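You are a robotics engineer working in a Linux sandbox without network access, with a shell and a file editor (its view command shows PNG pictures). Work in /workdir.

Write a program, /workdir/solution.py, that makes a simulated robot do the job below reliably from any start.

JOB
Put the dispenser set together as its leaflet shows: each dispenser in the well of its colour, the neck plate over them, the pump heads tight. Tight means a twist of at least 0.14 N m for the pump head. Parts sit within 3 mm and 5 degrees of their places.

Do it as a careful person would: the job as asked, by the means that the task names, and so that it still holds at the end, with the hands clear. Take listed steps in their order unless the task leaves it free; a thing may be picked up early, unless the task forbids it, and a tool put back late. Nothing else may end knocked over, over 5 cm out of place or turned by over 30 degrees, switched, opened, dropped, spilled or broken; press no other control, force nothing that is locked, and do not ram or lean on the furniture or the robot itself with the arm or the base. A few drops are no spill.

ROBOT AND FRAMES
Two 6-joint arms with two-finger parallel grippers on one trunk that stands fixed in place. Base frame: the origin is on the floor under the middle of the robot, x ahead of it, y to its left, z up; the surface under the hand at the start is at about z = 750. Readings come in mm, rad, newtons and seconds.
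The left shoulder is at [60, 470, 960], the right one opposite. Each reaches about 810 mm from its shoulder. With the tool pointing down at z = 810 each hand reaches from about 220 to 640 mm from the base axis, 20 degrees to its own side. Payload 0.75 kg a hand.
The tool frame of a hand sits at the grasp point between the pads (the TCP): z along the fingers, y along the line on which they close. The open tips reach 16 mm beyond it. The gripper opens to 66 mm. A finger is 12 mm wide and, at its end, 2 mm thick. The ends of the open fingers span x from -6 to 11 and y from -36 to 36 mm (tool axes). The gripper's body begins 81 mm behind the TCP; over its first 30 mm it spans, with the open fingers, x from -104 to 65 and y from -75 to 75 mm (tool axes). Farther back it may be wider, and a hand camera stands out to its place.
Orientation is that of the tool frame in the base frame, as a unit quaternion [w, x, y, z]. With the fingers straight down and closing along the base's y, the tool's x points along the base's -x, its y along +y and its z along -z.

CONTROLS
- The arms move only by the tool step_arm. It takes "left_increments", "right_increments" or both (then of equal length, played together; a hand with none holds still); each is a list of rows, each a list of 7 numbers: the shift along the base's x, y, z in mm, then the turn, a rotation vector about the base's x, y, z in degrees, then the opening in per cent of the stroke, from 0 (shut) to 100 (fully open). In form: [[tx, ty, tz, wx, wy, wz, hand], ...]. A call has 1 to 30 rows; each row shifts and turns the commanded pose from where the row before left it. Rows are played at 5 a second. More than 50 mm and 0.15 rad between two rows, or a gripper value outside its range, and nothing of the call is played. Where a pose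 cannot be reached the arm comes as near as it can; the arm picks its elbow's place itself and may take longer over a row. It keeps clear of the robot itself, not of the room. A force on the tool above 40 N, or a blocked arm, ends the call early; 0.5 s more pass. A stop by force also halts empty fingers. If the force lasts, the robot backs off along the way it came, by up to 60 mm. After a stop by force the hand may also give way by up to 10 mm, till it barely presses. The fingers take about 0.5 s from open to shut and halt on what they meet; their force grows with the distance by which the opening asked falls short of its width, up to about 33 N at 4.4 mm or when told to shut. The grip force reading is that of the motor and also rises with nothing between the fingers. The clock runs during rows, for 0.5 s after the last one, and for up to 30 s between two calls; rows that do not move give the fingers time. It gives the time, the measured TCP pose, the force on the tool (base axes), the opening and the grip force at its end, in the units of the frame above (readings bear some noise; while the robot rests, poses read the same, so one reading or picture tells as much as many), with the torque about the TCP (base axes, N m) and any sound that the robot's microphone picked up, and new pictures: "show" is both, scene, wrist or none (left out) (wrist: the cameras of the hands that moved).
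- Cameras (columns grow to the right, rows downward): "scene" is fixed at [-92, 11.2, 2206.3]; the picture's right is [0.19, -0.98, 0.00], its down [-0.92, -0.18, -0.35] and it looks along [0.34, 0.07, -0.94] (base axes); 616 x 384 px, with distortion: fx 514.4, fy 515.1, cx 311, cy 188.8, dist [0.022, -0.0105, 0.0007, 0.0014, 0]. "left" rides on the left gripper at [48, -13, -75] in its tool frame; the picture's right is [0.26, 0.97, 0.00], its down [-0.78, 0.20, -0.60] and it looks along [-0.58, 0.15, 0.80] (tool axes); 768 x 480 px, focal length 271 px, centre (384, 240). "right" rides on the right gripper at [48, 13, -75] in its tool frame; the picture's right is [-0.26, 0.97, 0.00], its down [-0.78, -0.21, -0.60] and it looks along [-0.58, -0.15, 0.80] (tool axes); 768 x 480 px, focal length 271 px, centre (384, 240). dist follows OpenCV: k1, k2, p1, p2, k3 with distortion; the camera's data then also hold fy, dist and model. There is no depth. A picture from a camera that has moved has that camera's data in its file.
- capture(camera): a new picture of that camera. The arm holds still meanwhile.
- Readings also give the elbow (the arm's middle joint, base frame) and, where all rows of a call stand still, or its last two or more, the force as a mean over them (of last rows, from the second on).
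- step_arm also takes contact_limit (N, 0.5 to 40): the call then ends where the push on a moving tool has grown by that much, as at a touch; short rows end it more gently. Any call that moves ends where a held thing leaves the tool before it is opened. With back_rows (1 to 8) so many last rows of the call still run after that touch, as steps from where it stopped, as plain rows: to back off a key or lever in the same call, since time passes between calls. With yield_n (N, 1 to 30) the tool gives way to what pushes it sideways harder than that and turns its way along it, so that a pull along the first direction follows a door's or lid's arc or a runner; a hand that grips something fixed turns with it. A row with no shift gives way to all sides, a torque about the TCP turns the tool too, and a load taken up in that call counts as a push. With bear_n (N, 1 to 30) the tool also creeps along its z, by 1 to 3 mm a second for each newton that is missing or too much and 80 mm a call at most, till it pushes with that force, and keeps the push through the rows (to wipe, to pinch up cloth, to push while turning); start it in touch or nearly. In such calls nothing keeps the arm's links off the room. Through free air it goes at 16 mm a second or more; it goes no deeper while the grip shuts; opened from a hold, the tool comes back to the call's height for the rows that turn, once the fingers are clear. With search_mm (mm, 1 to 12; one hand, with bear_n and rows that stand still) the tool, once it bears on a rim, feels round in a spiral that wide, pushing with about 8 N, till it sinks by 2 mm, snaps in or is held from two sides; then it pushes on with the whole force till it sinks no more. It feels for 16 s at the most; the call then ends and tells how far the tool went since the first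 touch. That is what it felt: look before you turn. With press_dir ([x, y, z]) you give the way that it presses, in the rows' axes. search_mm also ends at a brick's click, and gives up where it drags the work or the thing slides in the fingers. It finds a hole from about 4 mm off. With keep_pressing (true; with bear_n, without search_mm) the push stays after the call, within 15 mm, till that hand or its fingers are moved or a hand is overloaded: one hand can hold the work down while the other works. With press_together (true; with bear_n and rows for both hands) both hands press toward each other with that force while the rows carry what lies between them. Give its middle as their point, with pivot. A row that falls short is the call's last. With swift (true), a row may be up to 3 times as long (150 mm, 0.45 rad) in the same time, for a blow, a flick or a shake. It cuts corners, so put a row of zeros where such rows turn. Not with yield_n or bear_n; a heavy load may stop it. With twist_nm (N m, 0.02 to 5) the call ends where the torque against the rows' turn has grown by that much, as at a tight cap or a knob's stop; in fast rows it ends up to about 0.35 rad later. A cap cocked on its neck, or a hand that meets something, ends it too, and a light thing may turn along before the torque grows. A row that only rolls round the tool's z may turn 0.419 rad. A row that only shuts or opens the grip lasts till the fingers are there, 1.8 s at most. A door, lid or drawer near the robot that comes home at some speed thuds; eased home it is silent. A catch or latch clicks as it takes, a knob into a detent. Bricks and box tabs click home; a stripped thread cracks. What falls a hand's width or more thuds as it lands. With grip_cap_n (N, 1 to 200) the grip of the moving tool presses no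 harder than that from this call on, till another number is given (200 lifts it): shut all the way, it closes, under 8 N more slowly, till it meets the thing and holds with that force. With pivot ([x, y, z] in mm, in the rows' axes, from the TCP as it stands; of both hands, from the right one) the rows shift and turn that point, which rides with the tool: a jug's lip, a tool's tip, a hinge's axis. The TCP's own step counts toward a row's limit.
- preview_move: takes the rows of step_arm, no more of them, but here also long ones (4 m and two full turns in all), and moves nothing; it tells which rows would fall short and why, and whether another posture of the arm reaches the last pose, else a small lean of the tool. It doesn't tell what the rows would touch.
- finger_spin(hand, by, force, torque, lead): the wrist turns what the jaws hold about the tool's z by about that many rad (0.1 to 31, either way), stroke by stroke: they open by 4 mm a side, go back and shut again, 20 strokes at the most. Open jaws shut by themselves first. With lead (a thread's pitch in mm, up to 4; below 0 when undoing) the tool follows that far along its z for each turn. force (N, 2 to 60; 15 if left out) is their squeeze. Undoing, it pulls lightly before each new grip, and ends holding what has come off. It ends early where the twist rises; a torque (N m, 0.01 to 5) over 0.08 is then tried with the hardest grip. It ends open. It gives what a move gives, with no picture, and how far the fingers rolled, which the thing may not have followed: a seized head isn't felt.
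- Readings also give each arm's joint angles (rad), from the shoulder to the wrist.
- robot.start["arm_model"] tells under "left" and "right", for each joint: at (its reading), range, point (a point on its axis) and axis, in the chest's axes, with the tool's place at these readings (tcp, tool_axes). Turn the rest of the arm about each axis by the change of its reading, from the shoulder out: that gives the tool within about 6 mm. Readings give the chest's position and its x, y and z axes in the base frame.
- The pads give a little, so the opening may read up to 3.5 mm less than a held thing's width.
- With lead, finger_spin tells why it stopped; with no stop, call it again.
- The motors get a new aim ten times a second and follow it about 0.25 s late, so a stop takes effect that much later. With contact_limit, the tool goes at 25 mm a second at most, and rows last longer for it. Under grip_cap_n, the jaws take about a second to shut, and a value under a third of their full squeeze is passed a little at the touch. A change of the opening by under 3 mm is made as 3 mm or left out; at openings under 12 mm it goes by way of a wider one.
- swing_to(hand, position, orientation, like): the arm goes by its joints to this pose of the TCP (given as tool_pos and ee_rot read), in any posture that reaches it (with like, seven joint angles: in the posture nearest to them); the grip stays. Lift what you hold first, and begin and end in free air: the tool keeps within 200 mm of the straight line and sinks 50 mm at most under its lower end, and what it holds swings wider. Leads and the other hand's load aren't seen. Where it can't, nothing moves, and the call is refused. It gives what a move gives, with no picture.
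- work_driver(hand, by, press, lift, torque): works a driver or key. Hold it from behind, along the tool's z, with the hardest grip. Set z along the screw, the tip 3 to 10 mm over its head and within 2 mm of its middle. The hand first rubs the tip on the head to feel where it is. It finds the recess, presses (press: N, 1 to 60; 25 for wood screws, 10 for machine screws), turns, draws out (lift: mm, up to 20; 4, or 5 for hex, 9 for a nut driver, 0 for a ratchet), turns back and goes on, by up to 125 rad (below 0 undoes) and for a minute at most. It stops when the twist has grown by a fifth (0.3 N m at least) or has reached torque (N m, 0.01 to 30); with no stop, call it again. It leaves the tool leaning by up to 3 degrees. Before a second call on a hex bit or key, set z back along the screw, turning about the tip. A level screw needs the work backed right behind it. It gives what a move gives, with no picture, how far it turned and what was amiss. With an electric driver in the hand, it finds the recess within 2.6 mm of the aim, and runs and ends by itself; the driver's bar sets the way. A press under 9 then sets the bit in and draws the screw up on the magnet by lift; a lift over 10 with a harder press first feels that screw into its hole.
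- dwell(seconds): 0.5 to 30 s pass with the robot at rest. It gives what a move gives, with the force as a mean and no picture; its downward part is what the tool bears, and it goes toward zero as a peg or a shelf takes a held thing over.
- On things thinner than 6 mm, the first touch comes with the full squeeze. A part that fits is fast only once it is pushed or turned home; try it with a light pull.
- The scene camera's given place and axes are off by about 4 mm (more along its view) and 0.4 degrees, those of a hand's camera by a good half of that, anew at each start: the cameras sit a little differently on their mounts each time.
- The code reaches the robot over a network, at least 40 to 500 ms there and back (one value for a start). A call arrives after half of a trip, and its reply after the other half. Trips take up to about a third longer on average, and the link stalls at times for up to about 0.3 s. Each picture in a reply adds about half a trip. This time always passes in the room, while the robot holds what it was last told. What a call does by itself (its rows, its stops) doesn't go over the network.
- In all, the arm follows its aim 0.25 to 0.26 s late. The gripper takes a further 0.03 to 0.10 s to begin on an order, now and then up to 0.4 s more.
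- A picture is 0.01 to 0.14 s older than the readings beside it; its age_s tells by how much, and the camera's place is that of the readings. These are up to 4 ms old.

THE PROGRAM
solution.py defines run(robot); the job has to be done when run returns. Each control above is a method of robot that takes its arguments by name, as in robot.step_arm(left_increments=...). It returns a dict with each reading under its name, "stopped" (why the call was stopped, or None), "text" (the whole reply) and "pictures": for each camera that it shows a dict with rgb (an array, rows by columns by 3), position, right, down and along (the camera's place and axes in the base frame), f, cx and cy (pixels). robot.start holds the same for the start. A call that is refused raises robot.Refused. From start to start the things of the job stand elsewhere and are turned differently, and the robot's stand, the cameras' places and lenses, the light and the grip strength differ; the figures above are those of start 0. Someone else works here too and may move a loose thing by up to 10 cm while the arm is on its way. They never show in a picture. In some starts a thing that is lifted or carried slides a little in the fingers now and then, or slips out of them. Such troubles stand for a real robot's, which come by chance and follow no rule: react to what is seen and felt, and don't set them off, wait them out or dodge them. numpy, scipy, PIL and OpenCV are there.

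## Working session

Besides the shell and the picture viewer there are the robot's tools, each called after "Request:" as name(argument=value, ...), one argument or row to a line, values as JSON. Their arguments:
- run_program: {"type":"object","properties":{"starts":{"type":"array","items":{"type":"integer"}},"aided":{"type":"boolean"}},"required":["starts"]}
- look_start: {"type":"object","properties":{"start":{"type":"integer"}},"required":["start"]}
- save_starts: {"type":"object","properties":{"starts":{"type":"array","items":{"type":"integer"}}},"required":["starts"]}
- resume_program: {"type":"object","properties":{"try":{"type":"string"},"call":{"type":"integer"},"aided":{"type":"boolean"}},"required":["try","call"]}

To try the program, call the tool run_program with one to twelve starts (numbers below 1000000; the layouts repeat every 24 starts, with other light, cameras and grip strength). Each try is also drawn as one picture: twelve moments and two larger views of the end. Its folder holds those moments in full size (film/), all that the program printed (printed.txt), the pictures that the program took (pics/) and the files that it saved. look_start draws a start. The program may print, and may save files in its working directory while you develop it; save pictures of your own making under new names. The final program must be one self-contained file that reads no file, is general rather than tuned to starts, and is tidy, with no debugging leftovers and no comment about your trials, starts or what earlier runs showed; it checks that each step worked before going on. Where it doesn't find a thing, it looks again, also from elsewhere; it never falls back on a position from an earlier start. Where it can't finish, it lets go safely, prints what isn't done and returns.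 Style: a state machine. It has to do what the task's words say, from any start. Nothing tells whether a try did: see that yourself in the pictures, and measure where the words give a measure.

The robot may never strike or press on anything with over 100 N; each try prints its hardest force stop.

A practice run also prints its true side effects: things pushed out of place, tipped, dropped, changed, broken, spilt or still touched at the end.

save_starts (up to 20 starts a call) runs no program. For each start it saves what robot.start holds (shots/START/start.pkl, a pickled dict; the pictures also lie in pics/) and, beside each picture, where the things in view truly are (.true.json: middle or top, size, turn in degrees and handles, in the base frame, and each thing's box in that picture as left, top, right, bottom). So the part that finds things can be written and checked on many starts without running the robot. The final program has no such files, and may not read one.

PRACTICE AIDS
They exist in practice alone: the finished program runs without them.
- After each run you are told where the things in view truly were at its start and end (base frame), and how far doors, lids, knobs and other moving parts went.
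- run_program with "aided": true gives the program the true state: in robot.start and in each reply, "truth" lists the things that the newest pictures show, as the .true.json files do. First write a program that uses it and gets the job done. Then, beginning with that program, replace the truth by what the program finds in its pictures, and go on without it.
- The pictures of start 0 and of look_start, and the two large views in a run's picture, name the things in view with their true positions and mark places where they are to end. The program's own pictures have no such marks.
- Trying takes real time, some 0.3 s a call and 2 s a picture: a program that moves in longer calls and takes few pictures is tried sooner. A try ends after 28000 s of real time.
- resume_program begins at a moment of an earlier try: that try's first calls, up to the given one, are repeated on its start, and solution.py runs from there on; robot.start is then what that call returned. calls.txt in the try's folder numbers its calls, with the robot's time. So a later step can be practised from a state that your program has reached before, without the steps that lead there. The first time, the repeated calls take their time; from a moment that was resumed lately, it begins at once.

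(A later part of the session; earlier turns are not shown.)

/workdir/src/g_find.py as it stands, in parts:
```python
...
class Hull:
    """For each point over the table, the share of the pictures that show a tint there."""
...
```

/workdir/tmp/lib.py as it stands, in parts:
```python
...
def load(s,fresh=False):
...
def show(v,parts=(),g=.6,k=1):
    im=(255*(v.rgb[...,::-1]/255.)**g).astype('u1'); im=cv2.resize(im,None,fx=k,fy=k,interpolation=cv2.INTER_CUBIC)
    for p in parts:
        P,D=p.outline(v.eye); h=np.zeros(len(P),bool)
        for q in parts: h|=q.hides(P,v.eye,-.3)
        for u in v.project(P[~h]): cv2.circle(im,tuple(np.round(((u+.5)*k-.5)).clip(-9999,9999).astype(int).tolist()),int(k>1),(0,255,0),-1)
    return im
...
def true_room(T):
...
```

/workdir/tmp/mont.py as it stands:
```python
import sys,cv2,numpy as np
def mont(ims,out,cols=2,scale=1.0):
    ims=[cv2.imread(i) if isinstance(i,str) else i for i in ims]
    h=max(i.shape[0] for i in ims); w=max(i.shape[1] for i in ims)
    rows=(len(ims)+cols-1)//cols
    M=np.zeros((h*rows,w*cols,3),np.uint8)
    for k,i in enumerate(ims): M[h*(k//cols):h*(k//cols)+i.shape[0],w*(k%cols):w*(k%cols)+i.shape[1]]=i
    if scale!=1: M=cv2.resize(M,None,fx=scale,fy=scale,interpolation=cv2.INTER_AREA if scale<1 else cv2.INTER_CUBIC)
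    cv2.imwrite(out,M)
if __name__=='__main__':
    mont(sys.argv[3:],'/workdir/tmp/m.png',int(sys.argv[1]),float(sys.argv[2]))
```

```bash
cd /workdir; cat src/g_fit.py src/g_find.py src/h_room.py src/i_arm.py
```

```text
# ------------------------------------------------- fitting shapes to edges


class Evidence:
    """The edges that pictures show near a part's outline.

    Each visible outline sample has a row in: offsets and weights of the edges
    across it (pixels, 0 to 1), and slopes of its place with the part's motion.
    """

    def __init__(self, part, views, bodies, reach):
        self.views, self.counts = [], []
        steps = np.arange(-reach - 2, reach + 2.1, 0.5)
        points, slopes, profiles = [np.zeros((0, 3))], [np.zeros((0, 3))], [np.zeros((0, len(steps), 3))]
        for view in views:
            spots, ways = part.outline(view.eye)
            seen = view.sees(spots, bodies) & ~part.hides(spots, view.eye, -0.2)
            spots, ways = spots[seen], ways[seen]
            pixels = view.project(spots)
            along = view.project(spots + ways) - pixels
            keep = norm(along, axis=1) > 0.3
            if keep.sum() < 5:
                continue
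            spots, pixels, along = spots[keep], pixels[keep], unit(along[keep])
            across = along[:, ::-1] * [1, -1]
            combs = pixels[:, None] + steps[:, None] * across[:, None]
            profiles.append(view.pick(view.rgb, combs + np.multiply.outer([-1, 0, 1], along[:, None])).mean(0))
            slopes.append(np.sum((view.project(spots[:, None] + np.eye(3)) - pixels[:, None]) * across[:, None], 2))
            points.append(spots)
            self.views.append(view)
            self.counts.append(len(spots))
        self.points, slopes = np.vstack(points), np.vstack(slopes)
        self.slopes = np.c_[slopes, np.cross(self.points - part.place, slopes)]
        profiles = np.vstack(profiles)
        strength = norm(profiles[:, 3:] - profiles[:, :-3], axis=2)
        before, at, after = strength[:, :-2], strength[:, 1:-1], strength[:, 2:]
        faint = 4 + 0.08 * profiles[:, 2:-3].mean(2)
        weights = np.where((at > before) & (at >= after), at ** 2 / (at ** 2 + faint ** 2), 0)
        offsets = steps[2:-3] + 0.25 + 0.25 * (after - before) / np.maximum(2 * at - before - after, 1e-3)
        order = np.argsort(-weights, axis=1)[:, :1 + reach // 2]
        self.weights, self.offsets = (np.take_along_axis(a, order, 1) for a in (weights, offsets))
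        self.reach = reach

    def agreement(self, moves, width):
        """The share of the outline that lies on edges after each move of the part."""
        ticks = np.arange(-4 * self.reach, 4 * self.reach + 1, dtype=np.float32) / 4
        table = np.zeros((len(self.points), len(ticks)), np.float32)
        for weight, offset in zip(np.float32(self.weights.T), np.float32(self.offsets.T)):
            table = np.maximum(table, weight[:, None] * (1 - ((ticks - offset[:, None]) / (2 * width)) ** 2))
        table[:, [0, -1]] = 0
        columns = np.clip(np.float32(4 * moves) @ np.float32(self.slopes.T) + len(ticks) / 2, 0, len(ticks) - 1)
        return table.take(columns.astype(np.int32) + len(ticks) * np.arange(len(table))).sum(1) / (len(table) + 5)

    def pulls(self, move, width):
        """Each sample's distance from its likeliest edge after a move, and the trust in that."""
        misses = self.offsets - (self.slopes @ move)[:, None]
        trust = self.weights * np.exp(-0.5 * (misses / width) ** 2)
        return misses[np.arange(len(misses)), trust.argmax(1)], trust.max(1)


def freedom(shift, turn, lift=None, lean=None):
    """How far a part may be off, as rows of moves in base axes."""
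    return np.diag([shift, shift, lift or shift, *np.array([lean or turn, lean or turn, turn]) * DEG])


def fit(part, views, bodies, play, rounds=(2.0, 1.0)):
    """Moves the part to where its outline meets the edges; gives the share that does."""
    random, start = np.random.default_rng(0), part.pose
    for width in rounds:
        evidence = Evidence(part, views, bodies, int(6 * width))
        moves = random.normal(size=(500, len(play))) @ play * (width / rounds[0]) ** 1.5
        moves[0] = 0
        for blur in (1, 1, 0.7, 0.5):
            best = moves[np.argsort(-evidence.agreement(moves, width * blur), kind="stable")[:16]]
            moves = np.vstack([best, np.repeat(best[:8], 25, 0)
                               + random.normal(0, 0.17, (200, 16)) @ (best - best.mean(0))])
        part.pose = nudged(part.pose, best[0])
    prior = np.linalg.inv(play.T @ play + freedom(0.2, 0.2) ** 2)
    for width in (1.0, 0.7):
        evidence, move = Evidence(part, views, bodies, 3), np.zeros(6)
        for _ in range(5):
            miss, trust = evidence.pulls(move, width)
            weighted = evidence.slopes.T * trust
            move += np.linalg.solve(weighted @ evidence.slopes + prior,
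                                    weighted @ miss - prior @ (gap(start, part.pose) + move))
        part.pose = nudged(part.pose, move)
    return evidence.agreement(move[None], 0.7)[0]


def recalibrate(calibration, parts, views, bodies):
    """Adjusts the arms' errors together with the poses of parts that already fit."""
    before = calibration.errors.copy()
    for width in (1.5, 1.0, 0.7, 0.6):
        stiffness = calibration.stiffness.copy()
        force = stiffness @ (before - calibration.errors)
        answers = []
        for part in parts:
            evidence = Evidence(part, views, [b for b in bodies if b is not part], 4)
            if len(evidence.views) < 2:
                continue
            miss, trust = evidence.pulls(np.zeros(6), width)
            eyes, motions = (np.repeat(values, evidence.counts, 0) for values in
                             zip(*[(view.eye, calibration.motion(view)) for view in evidence.views]))
            shifts = evidence.slopes[:, :3]
            by_error = -(np.c_[shifts, np.cross(evidence.points - eyes, shifts)][:, None] @ motions)[:, 0]
            table = np.c_[evidence.slopes, by_error, miss]
            sums = 0.3 * (table.T * trust) @ table
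            answer = np.linalg.solve(sums[:6, :6] + np.linalg.inv(freedom(3, 3) ** 2), sums[:6, 6:])
            rest = sums[6:, 6:] - sums[6:, :6] @ answer
            stiffness += rest[:-1, :-1]
            force += rest[:-1, -1]
            answers.append((part, answer))
        step = np.linalg.solve(stiffness, force)
        calibration.errors += step
        for part, answer in answers:
            part.pose = nudged(part.pose, answer @ np.r_[-step, 1])
        for view in views:
            view.locate(calibration)
    calibration.stiffness = stiffness


# ----------------------------------------------------------- finding parts


class Hull:
    """For each point over the table, the share of the pictures that show a tint there."""

    CORNER, CELL, SHAPE = np.array([160.0, -500.0, TABLE_Z]), 4.0, (156, 270, 48)

    def __init__(self, views, tint, bodies):
        total, count = np.zeros((2, *self.SHAPE[::-1]), np.float32)
        for view in views:
            cover = np.where(view.clear > 0, 0, 1e4).astype(np.float32)
            skins = [apply(body.pose, skin(solid, 30)[:, :3]) for body in bodies for solid in body.solids]
            for points in sorted(skins, key=lambda p: p[:, 2].max()):
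                if points[:, 2].max() > TABLE_Z + 22:
                    shadow = cv2.convexHull(view.project(points).astype(np.int32))
                    cv2.fillConvexPoly(cover, shadow, points[:, 2].max())
            image = np.dstack([view.tint(tint), np.where(view.clear > 0, 1e4 - cover, 0)])
            lens = np.array([[view.f, 0, view.centre[0]], [0, view.f, view.centre[1]], [0, 0, 1]])
            for level in range(self.SHAPE[2]):
                corner = self.CORNER + self.CELL * level * Z
                plane = lens @ view.camera[:3, :3].T @ np.c_[self.CELL * X, self.CELL * Y, corner - view.eye]
                flat = cv2.warpPerspective(image, plane, self.SHAPE[:2], flags=cv2.WARP_INVERSE_MAP)
                seen = 1e4 - flat[..., 1] < corner[2]
                total[level] += seen * flat[..., 0]
                count[level] += seen
        self.share = np.pad((total / (count + 1)).T[1:-1, 1:-1, 1:-1], 1)

    def at(self, points):
        cells = np.clip((points - self.CORNER) / self.CELL + 0.5, 0, np.array(self.SHAPE) - 1).astype(int)
        return self.share[cells[..., 0], cells[..., 1], cells[..., 2]]

    def draw(self, count, random, allowed):
        """Random points, mostly where the tint is strong."""
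        points = self.CORNER + self.CELL * np.argwhere(self.share >= 0.4 * self.share.max())
        odds = self.at(points).astype(float) ** 4 * allowed(points) + 1e-12
        return random.choice(points, count, p=odds / odds.sum())


def guesses(part, views, bodies, allowed, random):
    """Poses at which the part's marks match the pictures, the best first."""
    hulls = {tint: Hull(views, tint, bodies) for tint in {mark[0] for mark in part.marks}}

    def score(poses):
        return sum(weight * hulls[tint].at(apply(poses, points[:, :3])).mean(-1)
                   for tint, weight, points in part.marks)

    count, (tint, _, points) = 30000, part.marks[0]
    turn, roll, odd = random.uniform(-np.pi, np.pi, (3, count))
    tip = np.choose(np.arange(count) % 4, [0, np.pi / 2, np.pi / 2, odd] if part.extent[2] > part.extent[0]
                    else [0, 0, 0, odd / 4])
    level = np.array([0, 0, 1]) if isinstance(part, Board) else np.ones(3)
    axes = spin(2, turn) @ spin(1, tip * level[0]) @ spin(2, roll)
    poses = pose(hulls[tint].draw(count, random, allowed) - axes @ points[:, :3].mean(0), axes)
    if isinstance(part, Board):
        poses[:, 2, 3] = TABLE_Z + 8
    poses = distinct(poses[np.argsort(-score(poses))[:3000]], 15, 25 * DEG, 80)
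    for size in np.geomspace(1, 0.15, 12):
        steps = random.normal(size=(len(poses), 24, 6)) * random.uniform(0, size, (len(poses), 24, 1))
        steps[:, 0] = 0
        radii = np.sqrt(np.sum(part.extent ** 2) - part.extent ** 2)
        turns = rot((steps[..., 3:] * level * 16 / radii).reshape(-1, 3)).reshape(-1, 24, 3, 3)
        tries = poses[:, None] @ pose(steps[..., :3] * [8, 8, 8 * level[0]], turns)
        poses = tries[np.arange(len(tries)), score(tries).argmax(1)]
    scores = score(poses)
    part.score = score  # DEV
    return distinct(poses[np.argsort(-scores)[:np.sum(scores > 0.22)]], 14, 30 * DEG, 12)


def distinct(poses, shift, turn, count):
    """The first poses that differ in place or in the way of their z and x."""
    kept = []
    while len(poses) and len(kept) < count:
        kept.append(poses[0])
        poses = poses[(norm(poses[:, :3, 3] - poses[0, :3, 3], axis=1) > shift)
                      | (angle(poses[:, :3, 2], poses[0, :3, 2]) > turn)]
    return np.array(kept)


# -------------------------------------------------------------- the room


class Room:
    """What is known of the things on the table, and how much space they leave."""

    def __init__(self):
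        self.board, self.caddy, self.plate = Board(), Caddy(), Plate()
        self.bottles = [Bottle(colour) for colour in COLOURS]
        self.pumps = [Pump() for _ in WELLS]
        self.parts = [self.board, self.caddy, *self.bottles, self.plate, *self.pumps]
        self.terrain = Terrain()

    def known(self, *but):
        return [part for part in self.parts if part.pose is not None and part not in but]

    def space(self, tools, balls, bodies):
        """The least distance from everything of balls that ride on each tool pose."""
        points = apply(tools, balls[:, :3])
        distance = np.minimum(self.terrain.distance(points), PLATFORM.distance(points))
        for body in bodies:
            distance = np.minimum(distance, body.distance(points))
        return (distance - balls[:, 3]).min(-1)

    def arm_space(self, side, joints, balls, bodies):
        """The same for arm postures, with the forearm."""
        tools, points, axes = chain(side, joints)
        forearms = pose(points[..., 2, :], frame(axes[..., 3, :], axes[..., 2, :]))
        sleeve = np.array([(0, 0, z, 45) for z in np.linspace(0, FOREARM, 7)])
        return np.minimum(self.space(tools, balls, bodies), self.space(forearms, sleeve, bodies))


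# ---------------------------------------------------------------- the arms


class Setback(Exception):
    """A step did not work out, so that the robot has to look and think again."""


class Arm:
    """Moves one arm in the room's true frame, and keeps its readings."""

    def __init__(self, robot, side, calibration, room):
        self.robot, self.side, self.calibration, self.room = robot, side, calibration, room
        self.note(robot.start)
        self.aim, self.asked_opening = self.read, FULL_OPENING
        self.other = self.load = self.hold = self.mount = None
        self.random = np.random.default_rng(SIDES.index(side))

    def note(self, reply):
        def get(key):
            return np.array(reply[f"{self.side}_{key}"], float)

        self.read = pose(get("tool_pos"), Rotation.from_quat(np.roll(get("ee_rot"), -1)).as_matrix())
        self.force, self.torque, self.opening = get("contact_force"), get("ft_torque"), float(get("opening"))
        self.reply = reply  # DEV

    @property
    def tool(self):
        return self.calibration.true_tool(self.side, self.read)

    @property
    def joints(self):
        return inverse(self.side, self.tool)

    def bodies(self):
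        return arm_bodies(self.side, self.tool, self.opening)

    def balls(self):
        load = [carried(self.hold, self.load.balls)] if self.load else []
        return np.vstack([hand_balls(self.opening), *load])

    def obstacles(self):
        return self.room.known(self.load) + self.other.bodies()

    def view(self, picture):
        view = View(self.side, picture, self.read, self.opening, self.other.bodies(), self.calibration)
        self.mount = view.mount
        return view

    def look(self):
        return self.view(self.robot.capture(camera=self.side)["pictures"][self.side])

    def play(self, aims, **options):
        """Commands a row of poses; False if the arm was stopped on the way."""
        for start in range(0, len(aims), 30):
            path = [self.aim, *aims[start:start + 30]]
            rows = [[*step[:3], *step[3:] / DEG, 100 * self.asked_opening / FULL_OPENING]
                    for step in itertools.starmap(gap, itertools.pairwise(path))]
            reply = self.robot.step_arm(**{self.side + "_increments": np.array(rows).tolist()}, **options)
            self.note(reply)
            stopped = reply["stopped"] or "out of reach" in reply["text"]
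            self.aim = self.read if stopped else path[-1]
            if self.load:
                self.load.pose = self.tool @ self.hold
            if stopped:
                return False
        return True

    def follow(self, postures):
        """Swings through free air, straight in the joints from each posture to the next."""
        pace = 0.6 if self.load else 1.0
        for posture in postures:
            start = inverse(self.side, self.aim)
            change = posture - self.calibration.of(self.side)[:6] - start
            for count in itertools.count(2):
                shares = (1 - np.cos(np.linspace(0, np.pi, count + 1))) / 2
                path = forward(self.side, start + np.outer(shares, change))
                turns = rotvec(path[1:, :3, :3] @ path[:-1, :3, :3].transpose(0, 2, 1))
                if (norm(np.diff(path[:, :3, 3], axis=0), axis=1).max() < 45 * pace
                        and norm(turns, axis=1).max() < 0.14
                        and np.diff(shares).max() * abs(change).max() < 0.2):
                    break
            if not self.play([*path[1:], path[-1]]):
                raise Setback("the arm was stopped on its way")

    def route(self, goal, margin=25.0):
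        """Postures that lead to the goal's through free air, or None."""
        start, balls, bodies = self.joints, self.balls(), self.obstacles()

        def free(a, b):
            count = int(np.sum(abs(b - a) * [600, 600, 450, 220, 220, 100]) / 25) + 2
            postures = a + np.outer(np.linspace(0, 1, count), b - a)
            if leeway(postures).min() < min(leeway(start), leeway(goal), 0.05):
                return False
            space = self.room.arm_space(self.side, postures, balls, bodies)
            ramp = np.arange(count) * 2.0
            return np.all(space >= np.minimum(margin, np.minimum(space[0] + ramp, space[-1] + ramp[::-1]) - 3))

        def raised(posture):
            lift = self.random.normal(0, 0.12, 6) - self.random.uniform(0, 1) * np.array([0, 0.6, 0.2, 0, 0, 0])
            return np.clip(posture + lift, LOWEST + 0.08, HIGHEST - 0.08)

        for attempt in range(60):
            stops = [[], [raised((start + goal) / 2)], [raised(start), raised(goal)]][attempt and 1 + attempt // 4 % 2]
            if stops and self.room.arm_space(self.side, np.array(stops), balls, bodies).min() < margin:
                continue
            if all(itertools.starmap(free, itertools.pairwise([start, *stops, goal]))):
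                return [*stops, goal]
        return None

    def travel(self, tool):
        postures = slack(self.side, tool) > 0 and self.route(inverse(self.side, tool))
        if not postures:
            raise Setback("no free way for the arm")
        self.follow(postures)

    def park(self):
        rest = pose([270, 400 * SIGN[self.side], 1080], DOWN)
        if norm(gap(self.tool, rest)[:3]) > 60:
            self.travel(rest)

    def outlooks(self, target, near, far, lowest=45 * DEG, count=1200):
        """Reachable tool poses, with their eyes, that have the target above the fingers in the picture."""
        draw = self.random.uniform
        rise, turn = np.arcsin(draw(np.sin(lowest), 1, count)), draw(-np.pi, np.pi, count)
        back = (spin(2, turn) @ spin(1, -rise))[..., 0]
        eyes = target + back * draw(near, far, (count, 1))
        ray = np.c_[draw(-0.25, 0.25, count), draw(-0.58, -0.48, count), np.ones(count)]
        axes = frame(-back, self.random.normal(size=(count, 3))) @ frame(ray, Y).transpose(0, 2, 1)
        tools = pose(eyes, axes) @ inv(self.calibration.true_mount(self.side, self.mount))
        keep = (slack(self.side, tools) > 0.1) & (abs(inverse(self.side, tools)[:, 3]) < 1.7)
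        return tools[keep], eyes[keep]
```

```bash
cd /workdir; cat dev/collect.py tmp/lib.py tmp/ed.py tmp/x.py; ls runs | tail -40; ls shots | head -50
```

```text
import pickle
class Terrain:
    def __init__(s): s.board=None
    def distance(s,p):
        d=p[...,2]-1020
        if s.board is not None:
            q=p[...,:2]-s.board; inside=np.minimum(130-q[...,0],270-abs(q[...,1]))
            d=np.where(inside>0,np.minimum(np.hypot(inside,np.maximum(d,0)),p[...,2]-890),d)
        return d
def run(robot):
    cal=Calibration(); room=Room(); arms=[Arm(robot,s,cal,room) for s in SIDES]; arms[0].other,arms[1].other=arms[::-1]
    rec=[]; truth={}
    def keep(a,p,r,add=True):
        v=a.view(p); add and cal.add(v,755); rec.append(dict(side=a.side,picture=p,read=a.read,opening=a.opening,other=(a.other.read,a.other.opening),truth=r['truth']))
        for t in r['truth']: truth[t['name']]=t
    for a in arms: keep(a,robot.start['pictures'][a.side],robot.start)
    def survey(a,targets,near,far):
        a.other.park(); done=[inverse(a.side,v.tool) for v in cal.views if v.side==a.side] or [a.joints]
        for t in targets:
            tools,eyes=a.outlooks(np.r_[t,760],near,far,50*DEG); q=inverse(a.side,tools)[:200]
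            q=q[room.arm_space(a.side,q,a.balls(),a.obstacles())>30]
            if not len(q): print('none',t); continue
            w=np.array([2,2,2,1,1.5,.7])
            for k in np.argsort(-cdist(q*w,np.array(done)*w).min(1)+.25*norm((q-a.joints)*w,axis=1))[:4]:
                P=a.route(q[k])
                if P: a.follow(P); done.append(q[k]); r=robot.capture(camera=a.side); keep(a,r['pictures'][a.side],r); break
            e=gap(a.read,a.aim)
            if norm(e[:3])>20 or norm(e[3:])>.1: print('off',e.round(2),a.reply['text'][:200])
    for a in arms:
        g=SIGN[a.side]; survey(a,[(330,230*g+40),(500,230*g+40),(520,60*g+40),(400,20),(330,60*g+40),(420,150*g+40)],330,450)
    cal.solve(755); print(cal.doubt,cal.ninl); n1=len(rec)
    b=np.array(truth['work board']['centre'][:2]); room.terrain.board=b; st=[]
    ST={'right':[((0,-360,780),-300,X),((150,-150,860),-190,Y)],'left':[((150,60,860),110,Y),((170,370,900),330,Y),((-20,440,780),380,-X)]}
    for a in arms[::-1]:
        a.other.park(); g=SIGN[a.side]
        for t,y,right in ST[a.side]:
            t=np.r_[b,0]+t; eye=np.array([290,b[1]+y,1130])
            T=pose(eye,frame(t-eye,np.cross(t-eye,right))@frame([0,-.55,1],Y).T)@inv(a.mount); st.append(len(rec))
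            for d in (-22*X+28*g*Y,0*X,28*X+22*g*Y):
                if slack(a.side,shifted(T,d))<.1: print('slack',t,slack(a.side,shifted(T,d)))
                a.travel(shifted(T,d)); r=robot.capture(camera=a.side); keep(a,r['pictures'][a.side],r,not d.any())
    for a in arms:
        g=SIGN[a.side]; survey(a,b+np.array([(-70,40*g),(-70,200*g),(-30,290*g),(60,270*g),(130,150*g),(60,30*g),(0,160*g)]),220,340)
    cal.solve(755); print(cal.doubt,cal.ninl,a.reply['time_s'])
    rec[0]['n1']=n1; rec[0]['st']=st
    pickle.dump((rec,cal.errors,cal.spread),open('survey.pkl','wb'))
import glob,pickle,sys,time
for m in sorted(glob.glob('/workdir/src/*.py')): exec(compile(open(m).read(),m,'exec'))
sys.path.insert(0,'/workdir/tmp')
from mont import mont
np.set_printoptions(precision=2,suppress=True,linewidth=200)
def load(s,fresh=False):
    rec,err,spread=pickle.load(open(sorted(glob.glob(f'/workdir/runs/*_start{s}/survey.pkl'))[-1],'rb'))
    cal=Calibration()
    if not fresh: cal.errors=err; cal.stiffness=np.linalg.inv(spread)
    views=[]; T={}
    for r in rec:
        o=SIDES[r['side']=='left']
        views.append(View(r['side'],r['picture'],r['read'],r['opening'],arm_bodies(o,cal.true_tool(o,r['other'][0]),r['other'][1]),cal))
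        for t in r['truth']: T[t['name'],tuple(np.round(np.array(t['centre'])/30))]=t
    cal.n1=rec[0].get('n1'); cal.st=rec[0].get('st')
    return cal,views,list(T.values())
def show(v,parts=(),g=.6,k=1):
    im=(255*(v.rgb[...,::-1]/255.)**g).astype('u1'); im=cv2.resize(im,None,fx=k,fy=k,interpolation=cv2.INTER_CUBIC)
    for p in parts:
        P,D=p.outline(v.eye); h=np.zeros(len(P),bool)
        for q in parts: h|=q.hides(P,v.eye,-.3)
        for u in v.project(P[~h]): cv2.circle(im,tuple(np.round(((u+.5)*k-.5)).clip(-9999,9999).astype(int).tolist()),int(k>1),(0,255,0),-1)
    return im
def crop(v,parts,P,k=3,w=130,h=100):
    im=show(v,parts,k=k); c=(v.project(np.array(P,float))*k).astype(int)
    return cv2.warpAffine(im,np.float32([[1,0,w*k/2-c[0]],[0,1,h*k/2-c[1]]]),(w*k,h*k))
def true_room(T):
    room=Room()
    for t in T:
        P=pose(t['centre'],spin(2,t.get('yaw',0)*DEG)); n=t['name']
        if n=='work board': room.board.pose=shifted(P,-27*Z)
        if n=='dispenser caddy': room.caddy.pose=P
        if n=='neck plate': room.plate.pose=P
        for i,k in enumerate(['shampoo','shower','body']):
            if n.startswith(k): room.bottles[i].pose=P
    return room
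NAME={'work board':'work board','caddy':'dispenser caddy','teal dispenser':'shampoo dispenser','orange dispenser':'shower gel dispenser','purple dispenser':'body lotion dispenser','neck plate':'neck plate','pump head':'pump head'}
def terr(p,T,off=0):
    c=apply(p.pose,[4.5,0,0] if p.name=='pump head' else [0,0,27] if p.name=='work board' else [0,0,0])-off
    t=min([t for t in T if t['name']==NAME[p.name]],key=lambda t:norm(c-t['centre'])); return c-t['centre'],angle(p.pose[:3,2],Z)/DEG-t['tilt'],t
def sub(f,a,b):
    f='/workdir/'+f; s=open(f).read(); assert s.count(a)==1,(f,a,s.count(a)); open(f,'w').write(s.replace(a,b))
def cut(f,a,b,new):
    f='/workdir/'+f; s=open(f).read(); i=s.index(a); j=s.index(b,i+1) if b else len(s); open(f,'w').write(s[:i]+new+s[j:])
exec(open('tmp/lib.py').read())
for s in map(int,sys.argv[1:]):
    cal,views,T=load(s); room=Room(); rng=np.random.default_rng(0); off=0; print('start',s)
    def allowed(P):
        if room.board.pose is None: return 1
        return (abs(apply(inv(room.board.pose),P))[:,:2]<[400,260]).all(1)&(room.terrain.distance(P+10*Z)>5)&(P[:,0]>190)
    for p in [room.board,*room.bottles,room.caddy,room.plate,room.pumps[0]]:
        t=time.time(); G=guesses(p,views,room.known(p),allowed,rng); t=time.time()-t; out=[]; best=(0,None)
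        for g in G[:7 if p.name=='pump head' else 3]:
            p.pose=g; e0=norm(terr(p,T,off)[0]); q=fit(p,views,room.known(p),freedom(4,6)); e=terr(p,T,off); out.append(f'[s{p.score(g):.2f} q{q:.2f} e{e0:.0f}>{norm(e[0]):.0f} t{e[1]:.0f}]')
            if q>best[0]: best=(q,p.pose)
        p.pose=best[1]; print(' ',p.name[:5],round(t,1),*out)
        if p is room.board:
            off=terr(p,T)[0]; cloud=np.vstack([Terrain.stereo(views[i+1],[views[i],views[i+2]]) for i in cal.st]); room.terrain.floor=750
        if p is room.bottles[2]: room.terrain.build(cloud,room.board,room.known())
003_start1
004_start0
005_start0
005_start20
005_start9
006_start0
007_start0
008_start18
009_start18
010_start18
011_start18
012_start18
013_start18
014_start18
015_start18
018_start24
018_start25
018_start26
018_start27
018_start28
018_start29
018_start30
018_start31
018_start32
018_start33
018_start34
018_start35
019_start25
020_start25
021_start25
022_start25
0
1
10
11
12
13
14
15
16
17
18
19
2
20
21
22
23
3
4
5
6
7
8
9
```

```bash
cd /workdir; cat tmp/mont.py tmp/tr.py dev/rig0.py; python3 tmp/tr.py 2>&1 | head -80
```

```text
import sys,cv2,numpy as np
def mont(ims,out,cols=2,scale=1.0):
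    ims=[cv2.imread(i) if isinstance(i,str) else i for i in ims]
    h=max(i.shape[0] for i in ims); w=max(i.shape[1] for i in ims)
    rows=(len(ims)+cols-1)//cols
    M=np.zeros((h*rows,w*cols,3),np.uint8)
    for k,i in enumerate(ims): M[h*(k//cols):h*(k//cols)+i.shape[0],w*(k%cols):w*(k%cols)+i.shape[1]]=i
    if scale!=1: M=cv2.resize(M,None,fx=scale,fy=scale,interpolation=cv2.INTER_AREA if scale<1 else cv2.INTER_CUBIC)
    cv2.imwrite(out,M)
if __name__=='__main__':
    mont(sys.argv[3:],'/workdir/tmp/m.png',int(sys.argv[1]),float(sys.argv[2]))
import json,pickle
def truth(s):
    th={}
    for c in ['scene','left','right']:
        for t in json.load(open(f'/workdir/shots/{s}/pics/000_{c}.true.json'))['things']:
            th[(t['name'],tuple(t.get('centre',[0])))]=t
    return [th[k] for k in sorted(th)]
short={'body lotion dispenser':'pur','shampoo dispenser':'tea','shower gel dispenser':'ora','dispenser caddy':'CAD','neck plate':'PL','pump head':'p','work board':'B'}
if __name__=='__main__':
  import sys
  for s in map(int,sys.argv[1:]):
    print(s,' | '.join(f"{short[t['name']]} {int(t['centre'][0])},{int(t['centre'][1])},{int(t['centre'][2])} y{int(t['yaw'])}"+(f" t{t['tilt']}" if t['tilt'] else '') for t in truth(s) if t['name'] in short))
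import pickle, time
np.set_printoptions(precision=2,suppress=True,linewidth=200)
LOG=None
def log(*a):
    global LOG
    LOG=LOG or open('log.txt','w'); print(*a,file=LOG,flush=True)
class View:
    def __init__(s,side,p,read,opening,cal):
        s.side=side; s.rgb=p['rgb']; s.f=p['f']; s.centre=np.array([383.5,239.5]); s.read=read; s.opening=opening
        m=np.ones((480,768),'u1')
        for P in ([[0,205],[120,190],[296,158],[298,190],[135,480],[0,480]],[[462,225],[478,203],[620,295],[768,345],[768,480],[510,480]]):
            P=np.array(P)
            if side=='right': P[:,0]=768-P[:,0]
            cv2.fillPoly(m,[P],0)
        s.clear=cv2.erode(m,np.ones((41,41)))>0
        s.mount=inv(s.read)@pose(p['position'],Rotation.from_matrix(np.c_[p['right'],p['down'],p['along']]).as_matrix()); s.locate(cal)
    def locate(s,cal):
        s.tool=cal.true_tool(s.side,s.read); s.camera=cal.true_camera(s.side,s.read,s.mount)
    def project(v,P):
        L=apply(inv(v.camera),P); return L[...,:2]/L[...,2:]*v.f+v.centre
    def sample(v,P):
        L=apply(inv(v.camera),P); uv=(L[...,:2]/np.maximum(L[...,2:],1)*v.f+v.centre).astype('f4')
        return cv2.remap(v.rgb.astype('f4'),uv,None,cv2.INTER_LINEAR,borderMode=cv2.BORDER_REPLICATE),cv2.remap(v.clear.astype('u1'),uv,None,cv2.INTER_NEAREST)>0
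class Arm:
    def __init__(s,robot,side,cal):
        s.robot,s.side,s.cal=robot,side,cal; s.take(robot.start); s.aim=s.read; s.g=s.opening if s.reply[side+'_gripper_force']<3 else 0
    def take(s,r):
        s.reply=r; k=s.side; s.read=pose(r[k+'_tool_pos'],Rotation.from_quat(r[k+'_ee_rot'],scalar_first=True).as_matrix()); s.opening=r[k+'_opening']; s.force=np.array(r[k+'_contact_force']); s.torque=np.array(r[k+'_ft_torque'])
    @property
    def tool(s): return s.cal.true_tool(s.side,s.read)
    def toread(s,T): return forward(s.side,inverse(s.side,T)-s.cal.of(s.side)[:6])
    def play(s,aims,**kw):
        for i in range(0,len(aims),30):
            part=aims[i:i+30]; rows=[[*map(float,gap(a,b)*[1,1,1,1/DEG,1/DEG,1/DEG]),float(min(100,s.g/.66))] for a,b in zip([s.aim,*part],part)]
            s.take(s.robot.step_arm(**{s.side+'_increments':rows},**kw)); s.aim=part[-1]
            if s.reply['stopped']: s.aim=s.read; log('  stopped:',s.reply['stopped']); return False
        return True
    def swing(s,T,rate=1.):
        q0,q1=inverse(s.side,s.aim),inverse(s.side,s.toread(T))
        if slack(s.side,T)<0: log('UNREACHABLE',q1)
        for n in itertools.count(2):
            P=forward(s.side,q0+np.outer((1-np.cos(np.linspace(0,np.pi,n+1)))/2,q1-q0)); g=np.array([gap(a,b) for a,b in zip(P,P[1:])])
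            if norm(g[:,:3],axis=1).max()<45*rate and norm(g[:,3:],axis=1).max()<.14*rate: return s.play(P[1:])
    def line(s,T,step=10,**kw): return s.by(gap(s.read,s.toread(T)),step,**kw)
    def by(s,g,step=10,**kw):
        g=np.r_[g,0,0,0][:6]; n=int(max(1,np.ceil(norm(g[:3])/step),np.ceil(norm(g[3:])/.1)))
        return s.play([nudged(s.aim,g*(i+1)/n) for i in range(n)],**kw)
    def settle(s,T,tol=1.,tz=1.5):
        for i in range(10):
            g=gap(s.read,s.toread(T))
            if norm(g[:2])<tol and abs(g[2])<tz and norm(g[3:])<.7*DEG*tol: break
            s.by(g*[.7,.7,.7,.6,.6,.6])
        log('  settled',i,g[:3],g[3:]/DEG)
    def grip(s,g,n=3,**kw): s.g=g; s.play([s.aim]*n,**kw)
    def look(s,name=None):
        r=s.robot.capture(camera=s.side); v=View(s.side,r['pictures'][s.side],s.read,s.opening,s.cal); v.truth=r.get('truth')
        if name: pickle.dump(v.__dict__,open(name+'.pkl','wb'))
        return v
    def rep(s,tag): log(tag,s.side[0],s.reply['time_s'],s.tool[:3,3],'lead',gap(s.read,s.aim)*[1,1,1,57,57,57],'F',s.force,'T',s.torque,'o',s.opening,s.reply[s.side+'_gripper_force'],s.reply.get('sound',''))
SURVEY=[(320,300,970,15,-10,-20),(240,30,1000,30,25,-25),(510,100,970,90,-25,-15),(390,20,970,0,-25,-20),(330,180,980,-15,-20,20),(510,100,970,-210,-25,-10),(510,260,1050,-165,-20,-15),(240,350,990,-120,-20,20),(350,370,1020,-60,15,-20),(500,320,1050,0,-20,-25)]
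def mk(c,s):
    x,y,z,a,b,r=c; g=SIGN[s]; return pose([x,g*y,z],spin(2,g*a*DEG)@spin(1,-b*DEG)@spin(0,g*r*DEG)@DOWN)
PARK=(280,440,1060,0,0,0)
def tr(v,*names):
    for t in v.truth:
        if any(n in t['name'] for n in names): log('   T',t['name'],t['centre'],t['yaw'],t['tilt'],{k:t[k] for k in t if k not in ('name','centre','size','yaw','tilt','foot_top_z')} or '')
def T_(a,name,near=None):
    c=[t for t in a.reply['truth'] if name in t['name']]
    return min(c,key=lambda t:0 if near is None else norm(np.array(t['centre'])-near))
def tl(a,*names,near=None):
    for n in names:
        try: t=T_(a,n,near)
        except ValueError: continue
        log('   T',t['name'],t['centre'],t['yaw'],t['tilt'],{k:t[k] for k in t if k not in ('name','centre','size','yaw','tilt','foot_top_z')} or '')
def setup(robot,n):
    cal=Calibration(); cal.errors=pickle.load(open(f'/workdir/tmp/err{n}.pkl','rb')); return [Arm(robot,s,cal) for s in SIDES]
def G(p,yaw,tilt=0): return pose(p,spin(2,yaw*DEG)@spin(1,-tilt*DEG)@DOWN)
```

View /workdir/start0/pics/000_scene.png

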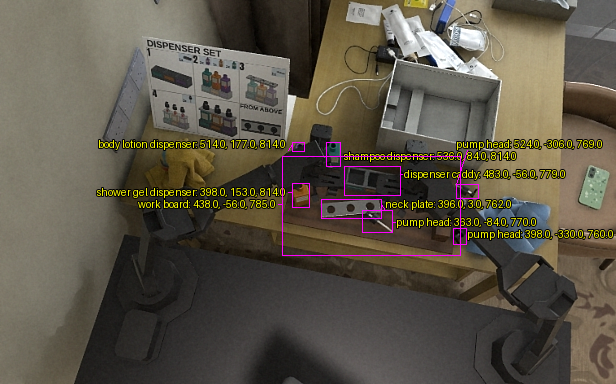

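```bash
cd /workdir; python3 tmp/tr.py $(seq 0 23)
```

```text
0 pur 514,177,814 y-18 | CAD 483,-56,779 y-90 | PL 396,3,762 y-74 | p 363,-84,770 y159 t86 | p 398,-330,760 y-110 t82 | p 524,-306,769 y160 t90 | tea 536,84,814 y-171 | ora 398,153,814 y25 | B 438,-56,785 y-90
1 pur 357,340,814 y35 | CAD 499,27,779 y-105 | PL 327,77,761 y-81 t12 | p 378,-172,764 y-109 t93 | p 501,-137,774 y65 t97 | p 529,154,774 y154 t99 | tea 458,405,806 y174 | ora 449,200,814 y-176 | B 452,100,785 y-90
2 pur 280,357,772 y-20 t90 | CAD 395,105,779 y-103 | PL 264,85,762 y75 | p 276,-127,771 y-92 t90 | p 347,-71,770 y-36 t90 | p 427,-52,770 y-3 t90 | tea 404,243,814 y35 | ora 269,244,814 y-91 | B 347,47,785 y-91
3 pur 505,310,814 y-105 | CAD 534,69,779 y-91 | PL 454,47,762 y94 | p 368,-6,770 y60 t90 | p 513,-103,775 y-146 t99 | p 566,-71,774 y64 t99 | tea 587,257,814 y-17 | ora 444,183,814 y-155 | B 489,70,785 y-91
4 pur 365,290,814 y45 | CAD 374,52,779 y-90 | PL 237,0,762 y98 | p 270,-61,781 y-121 t97 | p 319,-182,775 y30 t99 | p 338,-76,770 y91 t90 | tea 302,363,772 y-116 t90 | ora 399,210,814 y0 | B 329,53,785 y-90
5 pur 413,207,814 y162 | CAD 387,-34,779 y-103 | PL 242,18,762 y-90 | p 283,14,769 y-5 t85 | p 285,-96,770 y-3 t90 | p 436,-260,767 y40 t99 | tea 307,115,814 y89 | ora 435,108,814 y-132 | B 352,0,785 y-90
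6 pur 500,277,814 y84 | CAD 447,50,779 y-90 | PL 350,39,762 y-90 | p 273,-129,770 y141 t90 | p 365,88,770 y89 t90 | p 439,-91,770 y65 t90 | tea 587,147,772 y-43 t90 | ora 329,205,814 y71 | B 402,50,785 y-90
7 pur 428,176,814 y-82 | CAD 522,115,779 y-74 | PL 419,48,762 y89 | p 330,-155,767 y-90 t99 | p 457,-225,761 y-113 t86 | p 473,-53,770 y177 t90 | tea 333,142,814 y-136 | ora 391,368,772 y-54 t90 | B 452,50,785 y-90
8 pur 359,151,814 y148 | CAD 430,-44,779 y-91 | PL 306,1,762 y100 | p 330,-266,814 y169 t1 | p 369,-66,770 y-3 t90 | p 381,-201,774 y61 t99 | tea 437,89,814 y93 | ora 567,59,772 y-44 t90 | B 385,-43,785 y-91
9 pur 358,237,814 y-27 | CAD 418,69,779 y79 | PL 332,-65,762 y0 | p 321,-88,784 y-110 t114 | p 349,-229,762 y-115 t90 | p 401,-123,771 y-109 t91 | tea 507,285,814 y-7 | ora 361,360,772 y74 t90 | B 402,50,785 y-90
10 pur 405,317,814 y82 | CAD 407,159,779 y33 | PL 407,-43,762 y-14 | p 274,-51,769 y-142 t99 | p 320,12,770 y-161 t90 | p 432,-172,765 y-97 t95 | tea 588,289,772 y-88 t90 | ora 296,349,814 y78 | B 402,100,785 y-90
11 pur 341,215,814 y28 | CAD 397,0,779 y-90 | PL 249,-7,762 y89 | p 286,-272,763 y-109 t92 | p 290,60,770 y86 t90 | p 341,-144,770 y118 t90 | tea 537,54,772 y-6 t90 | ora 456,214,814 y43 | B 352,0,785 y-90
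12 pur 510,134,814 y20 | CAD 447,0,779 y-90 | PL 339,-51,762 y-65 | p 282,-234,776 y172 t114 | p 372,-75,777 y50 t93 | p 423,-168,775 y-159 t99 | tea 377,190,814 y-119 | ora 286,132,814 y36 | B 402,0,785 y-90
13 pur 422,85,814 y-30 | CAD 397,-50,779 y-90 | PL 284,-127,762 y-85 | p 302,-224,778 y-101 t93 | p 327,-98,775 y-31 t99 | p 352,-155,770 y-14 t90 | tea 242,25,814 y1 | ora 316,158,814 y-149 | B 352,-50,785 y-90
14 pur 354,191,814 y0 | CAD 397,-50,779 y-90 | PL 298,-189,762 y-2 | p 230,-115,770 y125 t90 | p 246,-231,784 y-150 t128 | p 370,-328,762 y-113 t90 | tea 342,117,814 y18 | ora 257,120,814 y-50 | B 352,-50,785 y-90
15 pur 477,303,812 y-45 t16 | CAD 424,36,779 y86 | PL 272,23,762 y99 | p 284,97,779 y-2 t103 | p 294,21,777 y16 t91 | p 299,-87,770 y-106 t88 | tea 242,178,814 y151 | ora 293,271,814 y-12 | B 335,82,785 y-91
16 pur 597,282,814 y162 | CAD 534,82,779 y-89 | PL 415,-6,762 y-47 | p 425,91,770 y-52 t90 | p 495,-191,762 y-104 t90 | p 496,-51,784 y-64 t115 | tea 505,208,814 y177 | ora 420,203,814 y-60 | B 489,81,785 y-89
17 pur 595,264,814 y132 | CAD 455,57,779 y-100 | PL 463,-90,762 y10 | p 358,108,765 y155 t95 | p 364,-167,766 y178 t100 | p 604,-83,770 y-4 t90 | tea 559,141,814 y-20 | ora 401,218,814 y-139 | B 502,50,785 y-90
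18 pur 393,225,814 y-123 | CAD 397,0,779 y-90 | PL 280,-30,762 y-93 | p 235,-110,765 y-113 t96 | p 236,-169,770 y138 t90 | p 319,39,774 y169 t99 | tea 314,128,814 y97 | ora 254,230,814 y-154 | B 352,0,785 y-90
19 pur 413,294,814 y88 | CAD 423,72,779 y-96 | PL 310,74,762 y-113 | p 288,-182,770 y-150 t93 | p 358,-23,775 y-73 t101 | p 476,-108,773 y74 t95 | tea 505,199,814 y-48 | ora 339,214,814 y76 | B 402,50,785 y-90
20 pur 487,134,814 y122 | CAD 491,-12,779 y-89 | PL 323,-51,761 y98 t13 | p 408,11,770 y-174 t90 | p 427,-242,813 y-124 t6 | p 445,-136,773 y-32 t95 | tea 622,144,772 y84 t90 | ora 379,103,814 y-61 | B 446,-12,785 y-89
21 pur 549,140,814 y-145 | CAD 486,-7,779 y119 | PL 345,-81,762 y-109 | p 337,-327,772 y-120 t99 | p 420,-176,770 y-65 t90 | p 525,-191,770 y63 t90 | tea 445,269,772 y144 t90 | ora 374,90,814 y18 | B 452,-50,785 y-90
22 pur 309,259,814 y151 | CAD 397,100,779 y-90 | PL 248,99,762 y-108 | p 252,90,782 y-35 t98 | p 424,-173,761 y-104 t83 | p 444,-52,770 y-105 t90 | tea 345,345,814 y147 | ora 537,249,772 y111 t90 | B 352,100,785 y-90
23 pur 386,259,772 y105 t90 | CAD 493,-33,779 y-54 | PL 382,-50,762 y-90 | p 332,-177,770 y70 t90 | p 468,-196,770 y89 t90 | p 541,-347,766 y117 t99 | tea 467,194,814 y157 | ora 382,100,814 y-177 | B 452,-50,785 y-90
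```

```bash
cd /workdir; cat > tmp/y.py <<'E'
exec(open('tmp/lib.py').read())
cal,views,T=load(26); print(len(views),cal.n1,cal.st)
mont([show(v) for v in views[29:41:2]],'tmp/m.png',2,.9)
E
python3 tmp/y.py
```

```text
43 14 [14, 17, 20, 23, 26]
```

View /workdir/tmp/m.png

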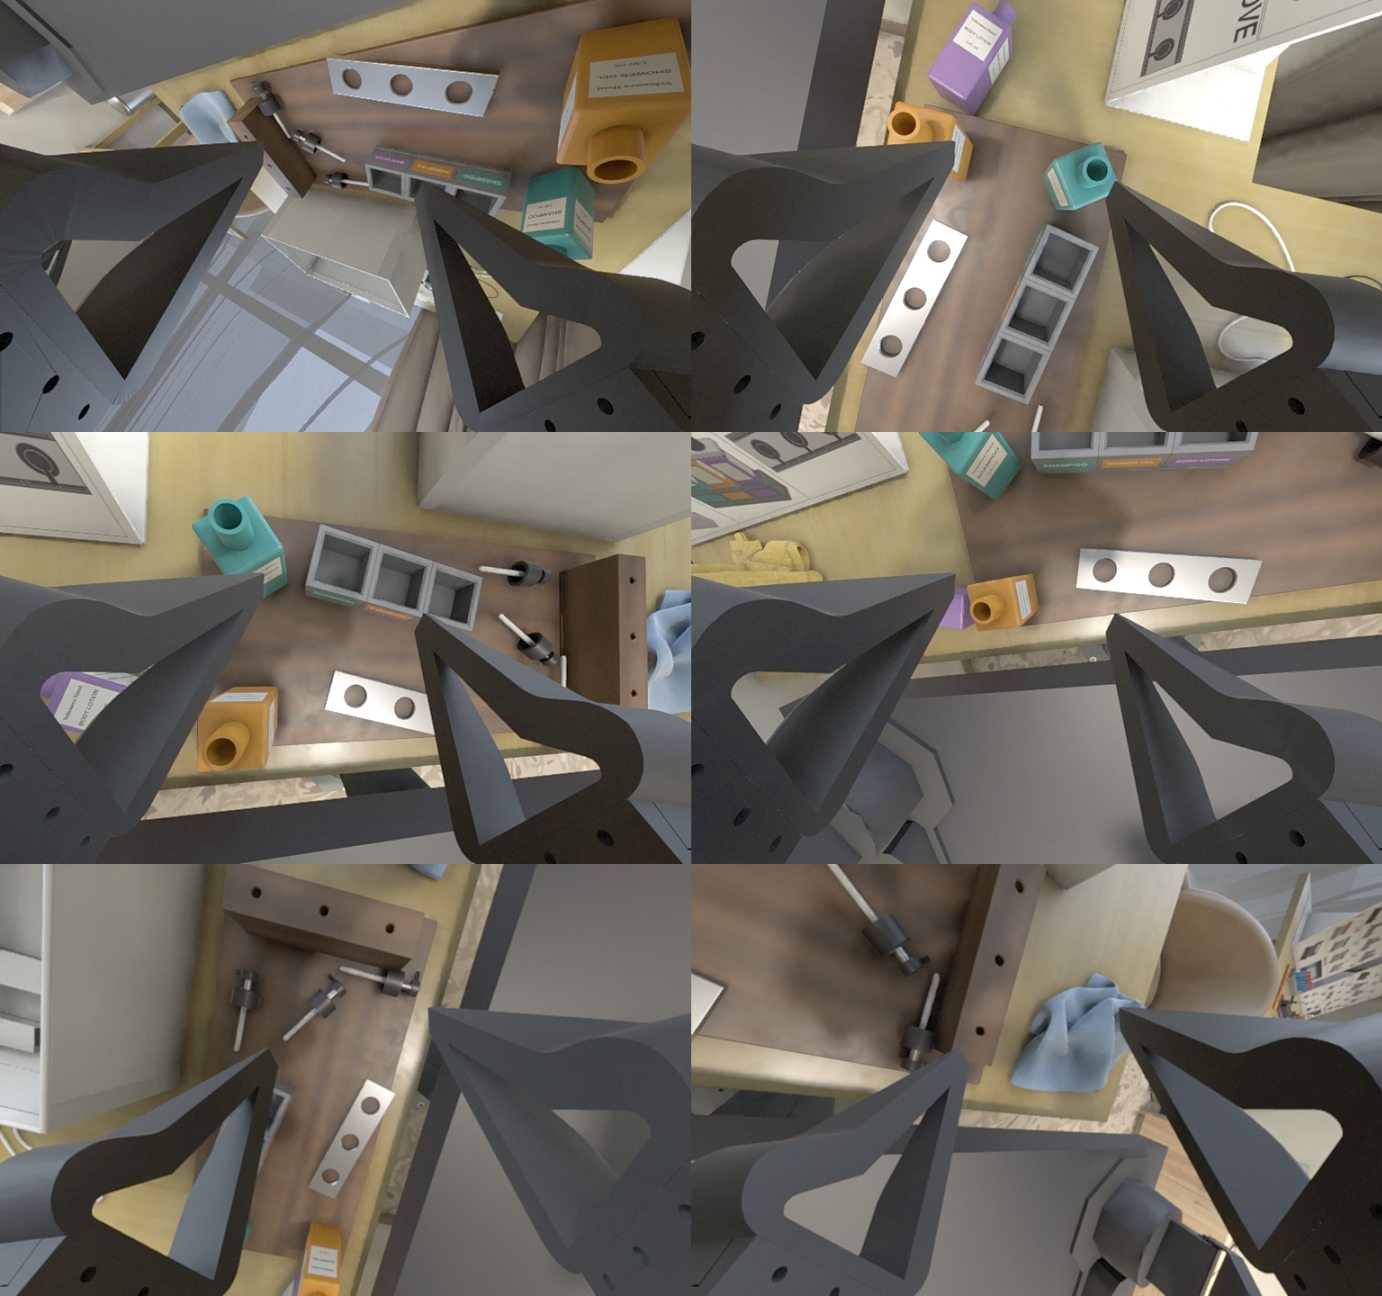

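```bash
cd /workdir; cat > tmp/y.py <<'E'
exec(open('tmp/lib.py').read())
ims=[]
for s in (26,35):
    cal,views,T=load(s); room=true_room(T)
    for tint,zs in [('orange',(800,)),('teal',(772,)),('grey',(765,)),('black',(772,)),('white',(768,))]:
        H=Hull(views,tint,[room.board]+([room.caddy] if tint in('black','white','grey') else []))
        for z in zs:
            im=(H.share[:,:,int(round((z-750)/4))][::-1,::-1]*255).astype('u1')[30:,40:230]
            im=cv2.applyColorMap(cv2.resize(im,None,fx=2,fy=2,interpolation=0),cv2.COLORMAP_TURBO); cv2.putText(im,f'{s} {tint} {z}',(5,15),0,.5,(255,255,255)); ims.append(im)
    ims.append(im*0)
mont(ims,'tmp/m.png',3)
E
python3 tmp/y.py
```

```text
(no output)
```

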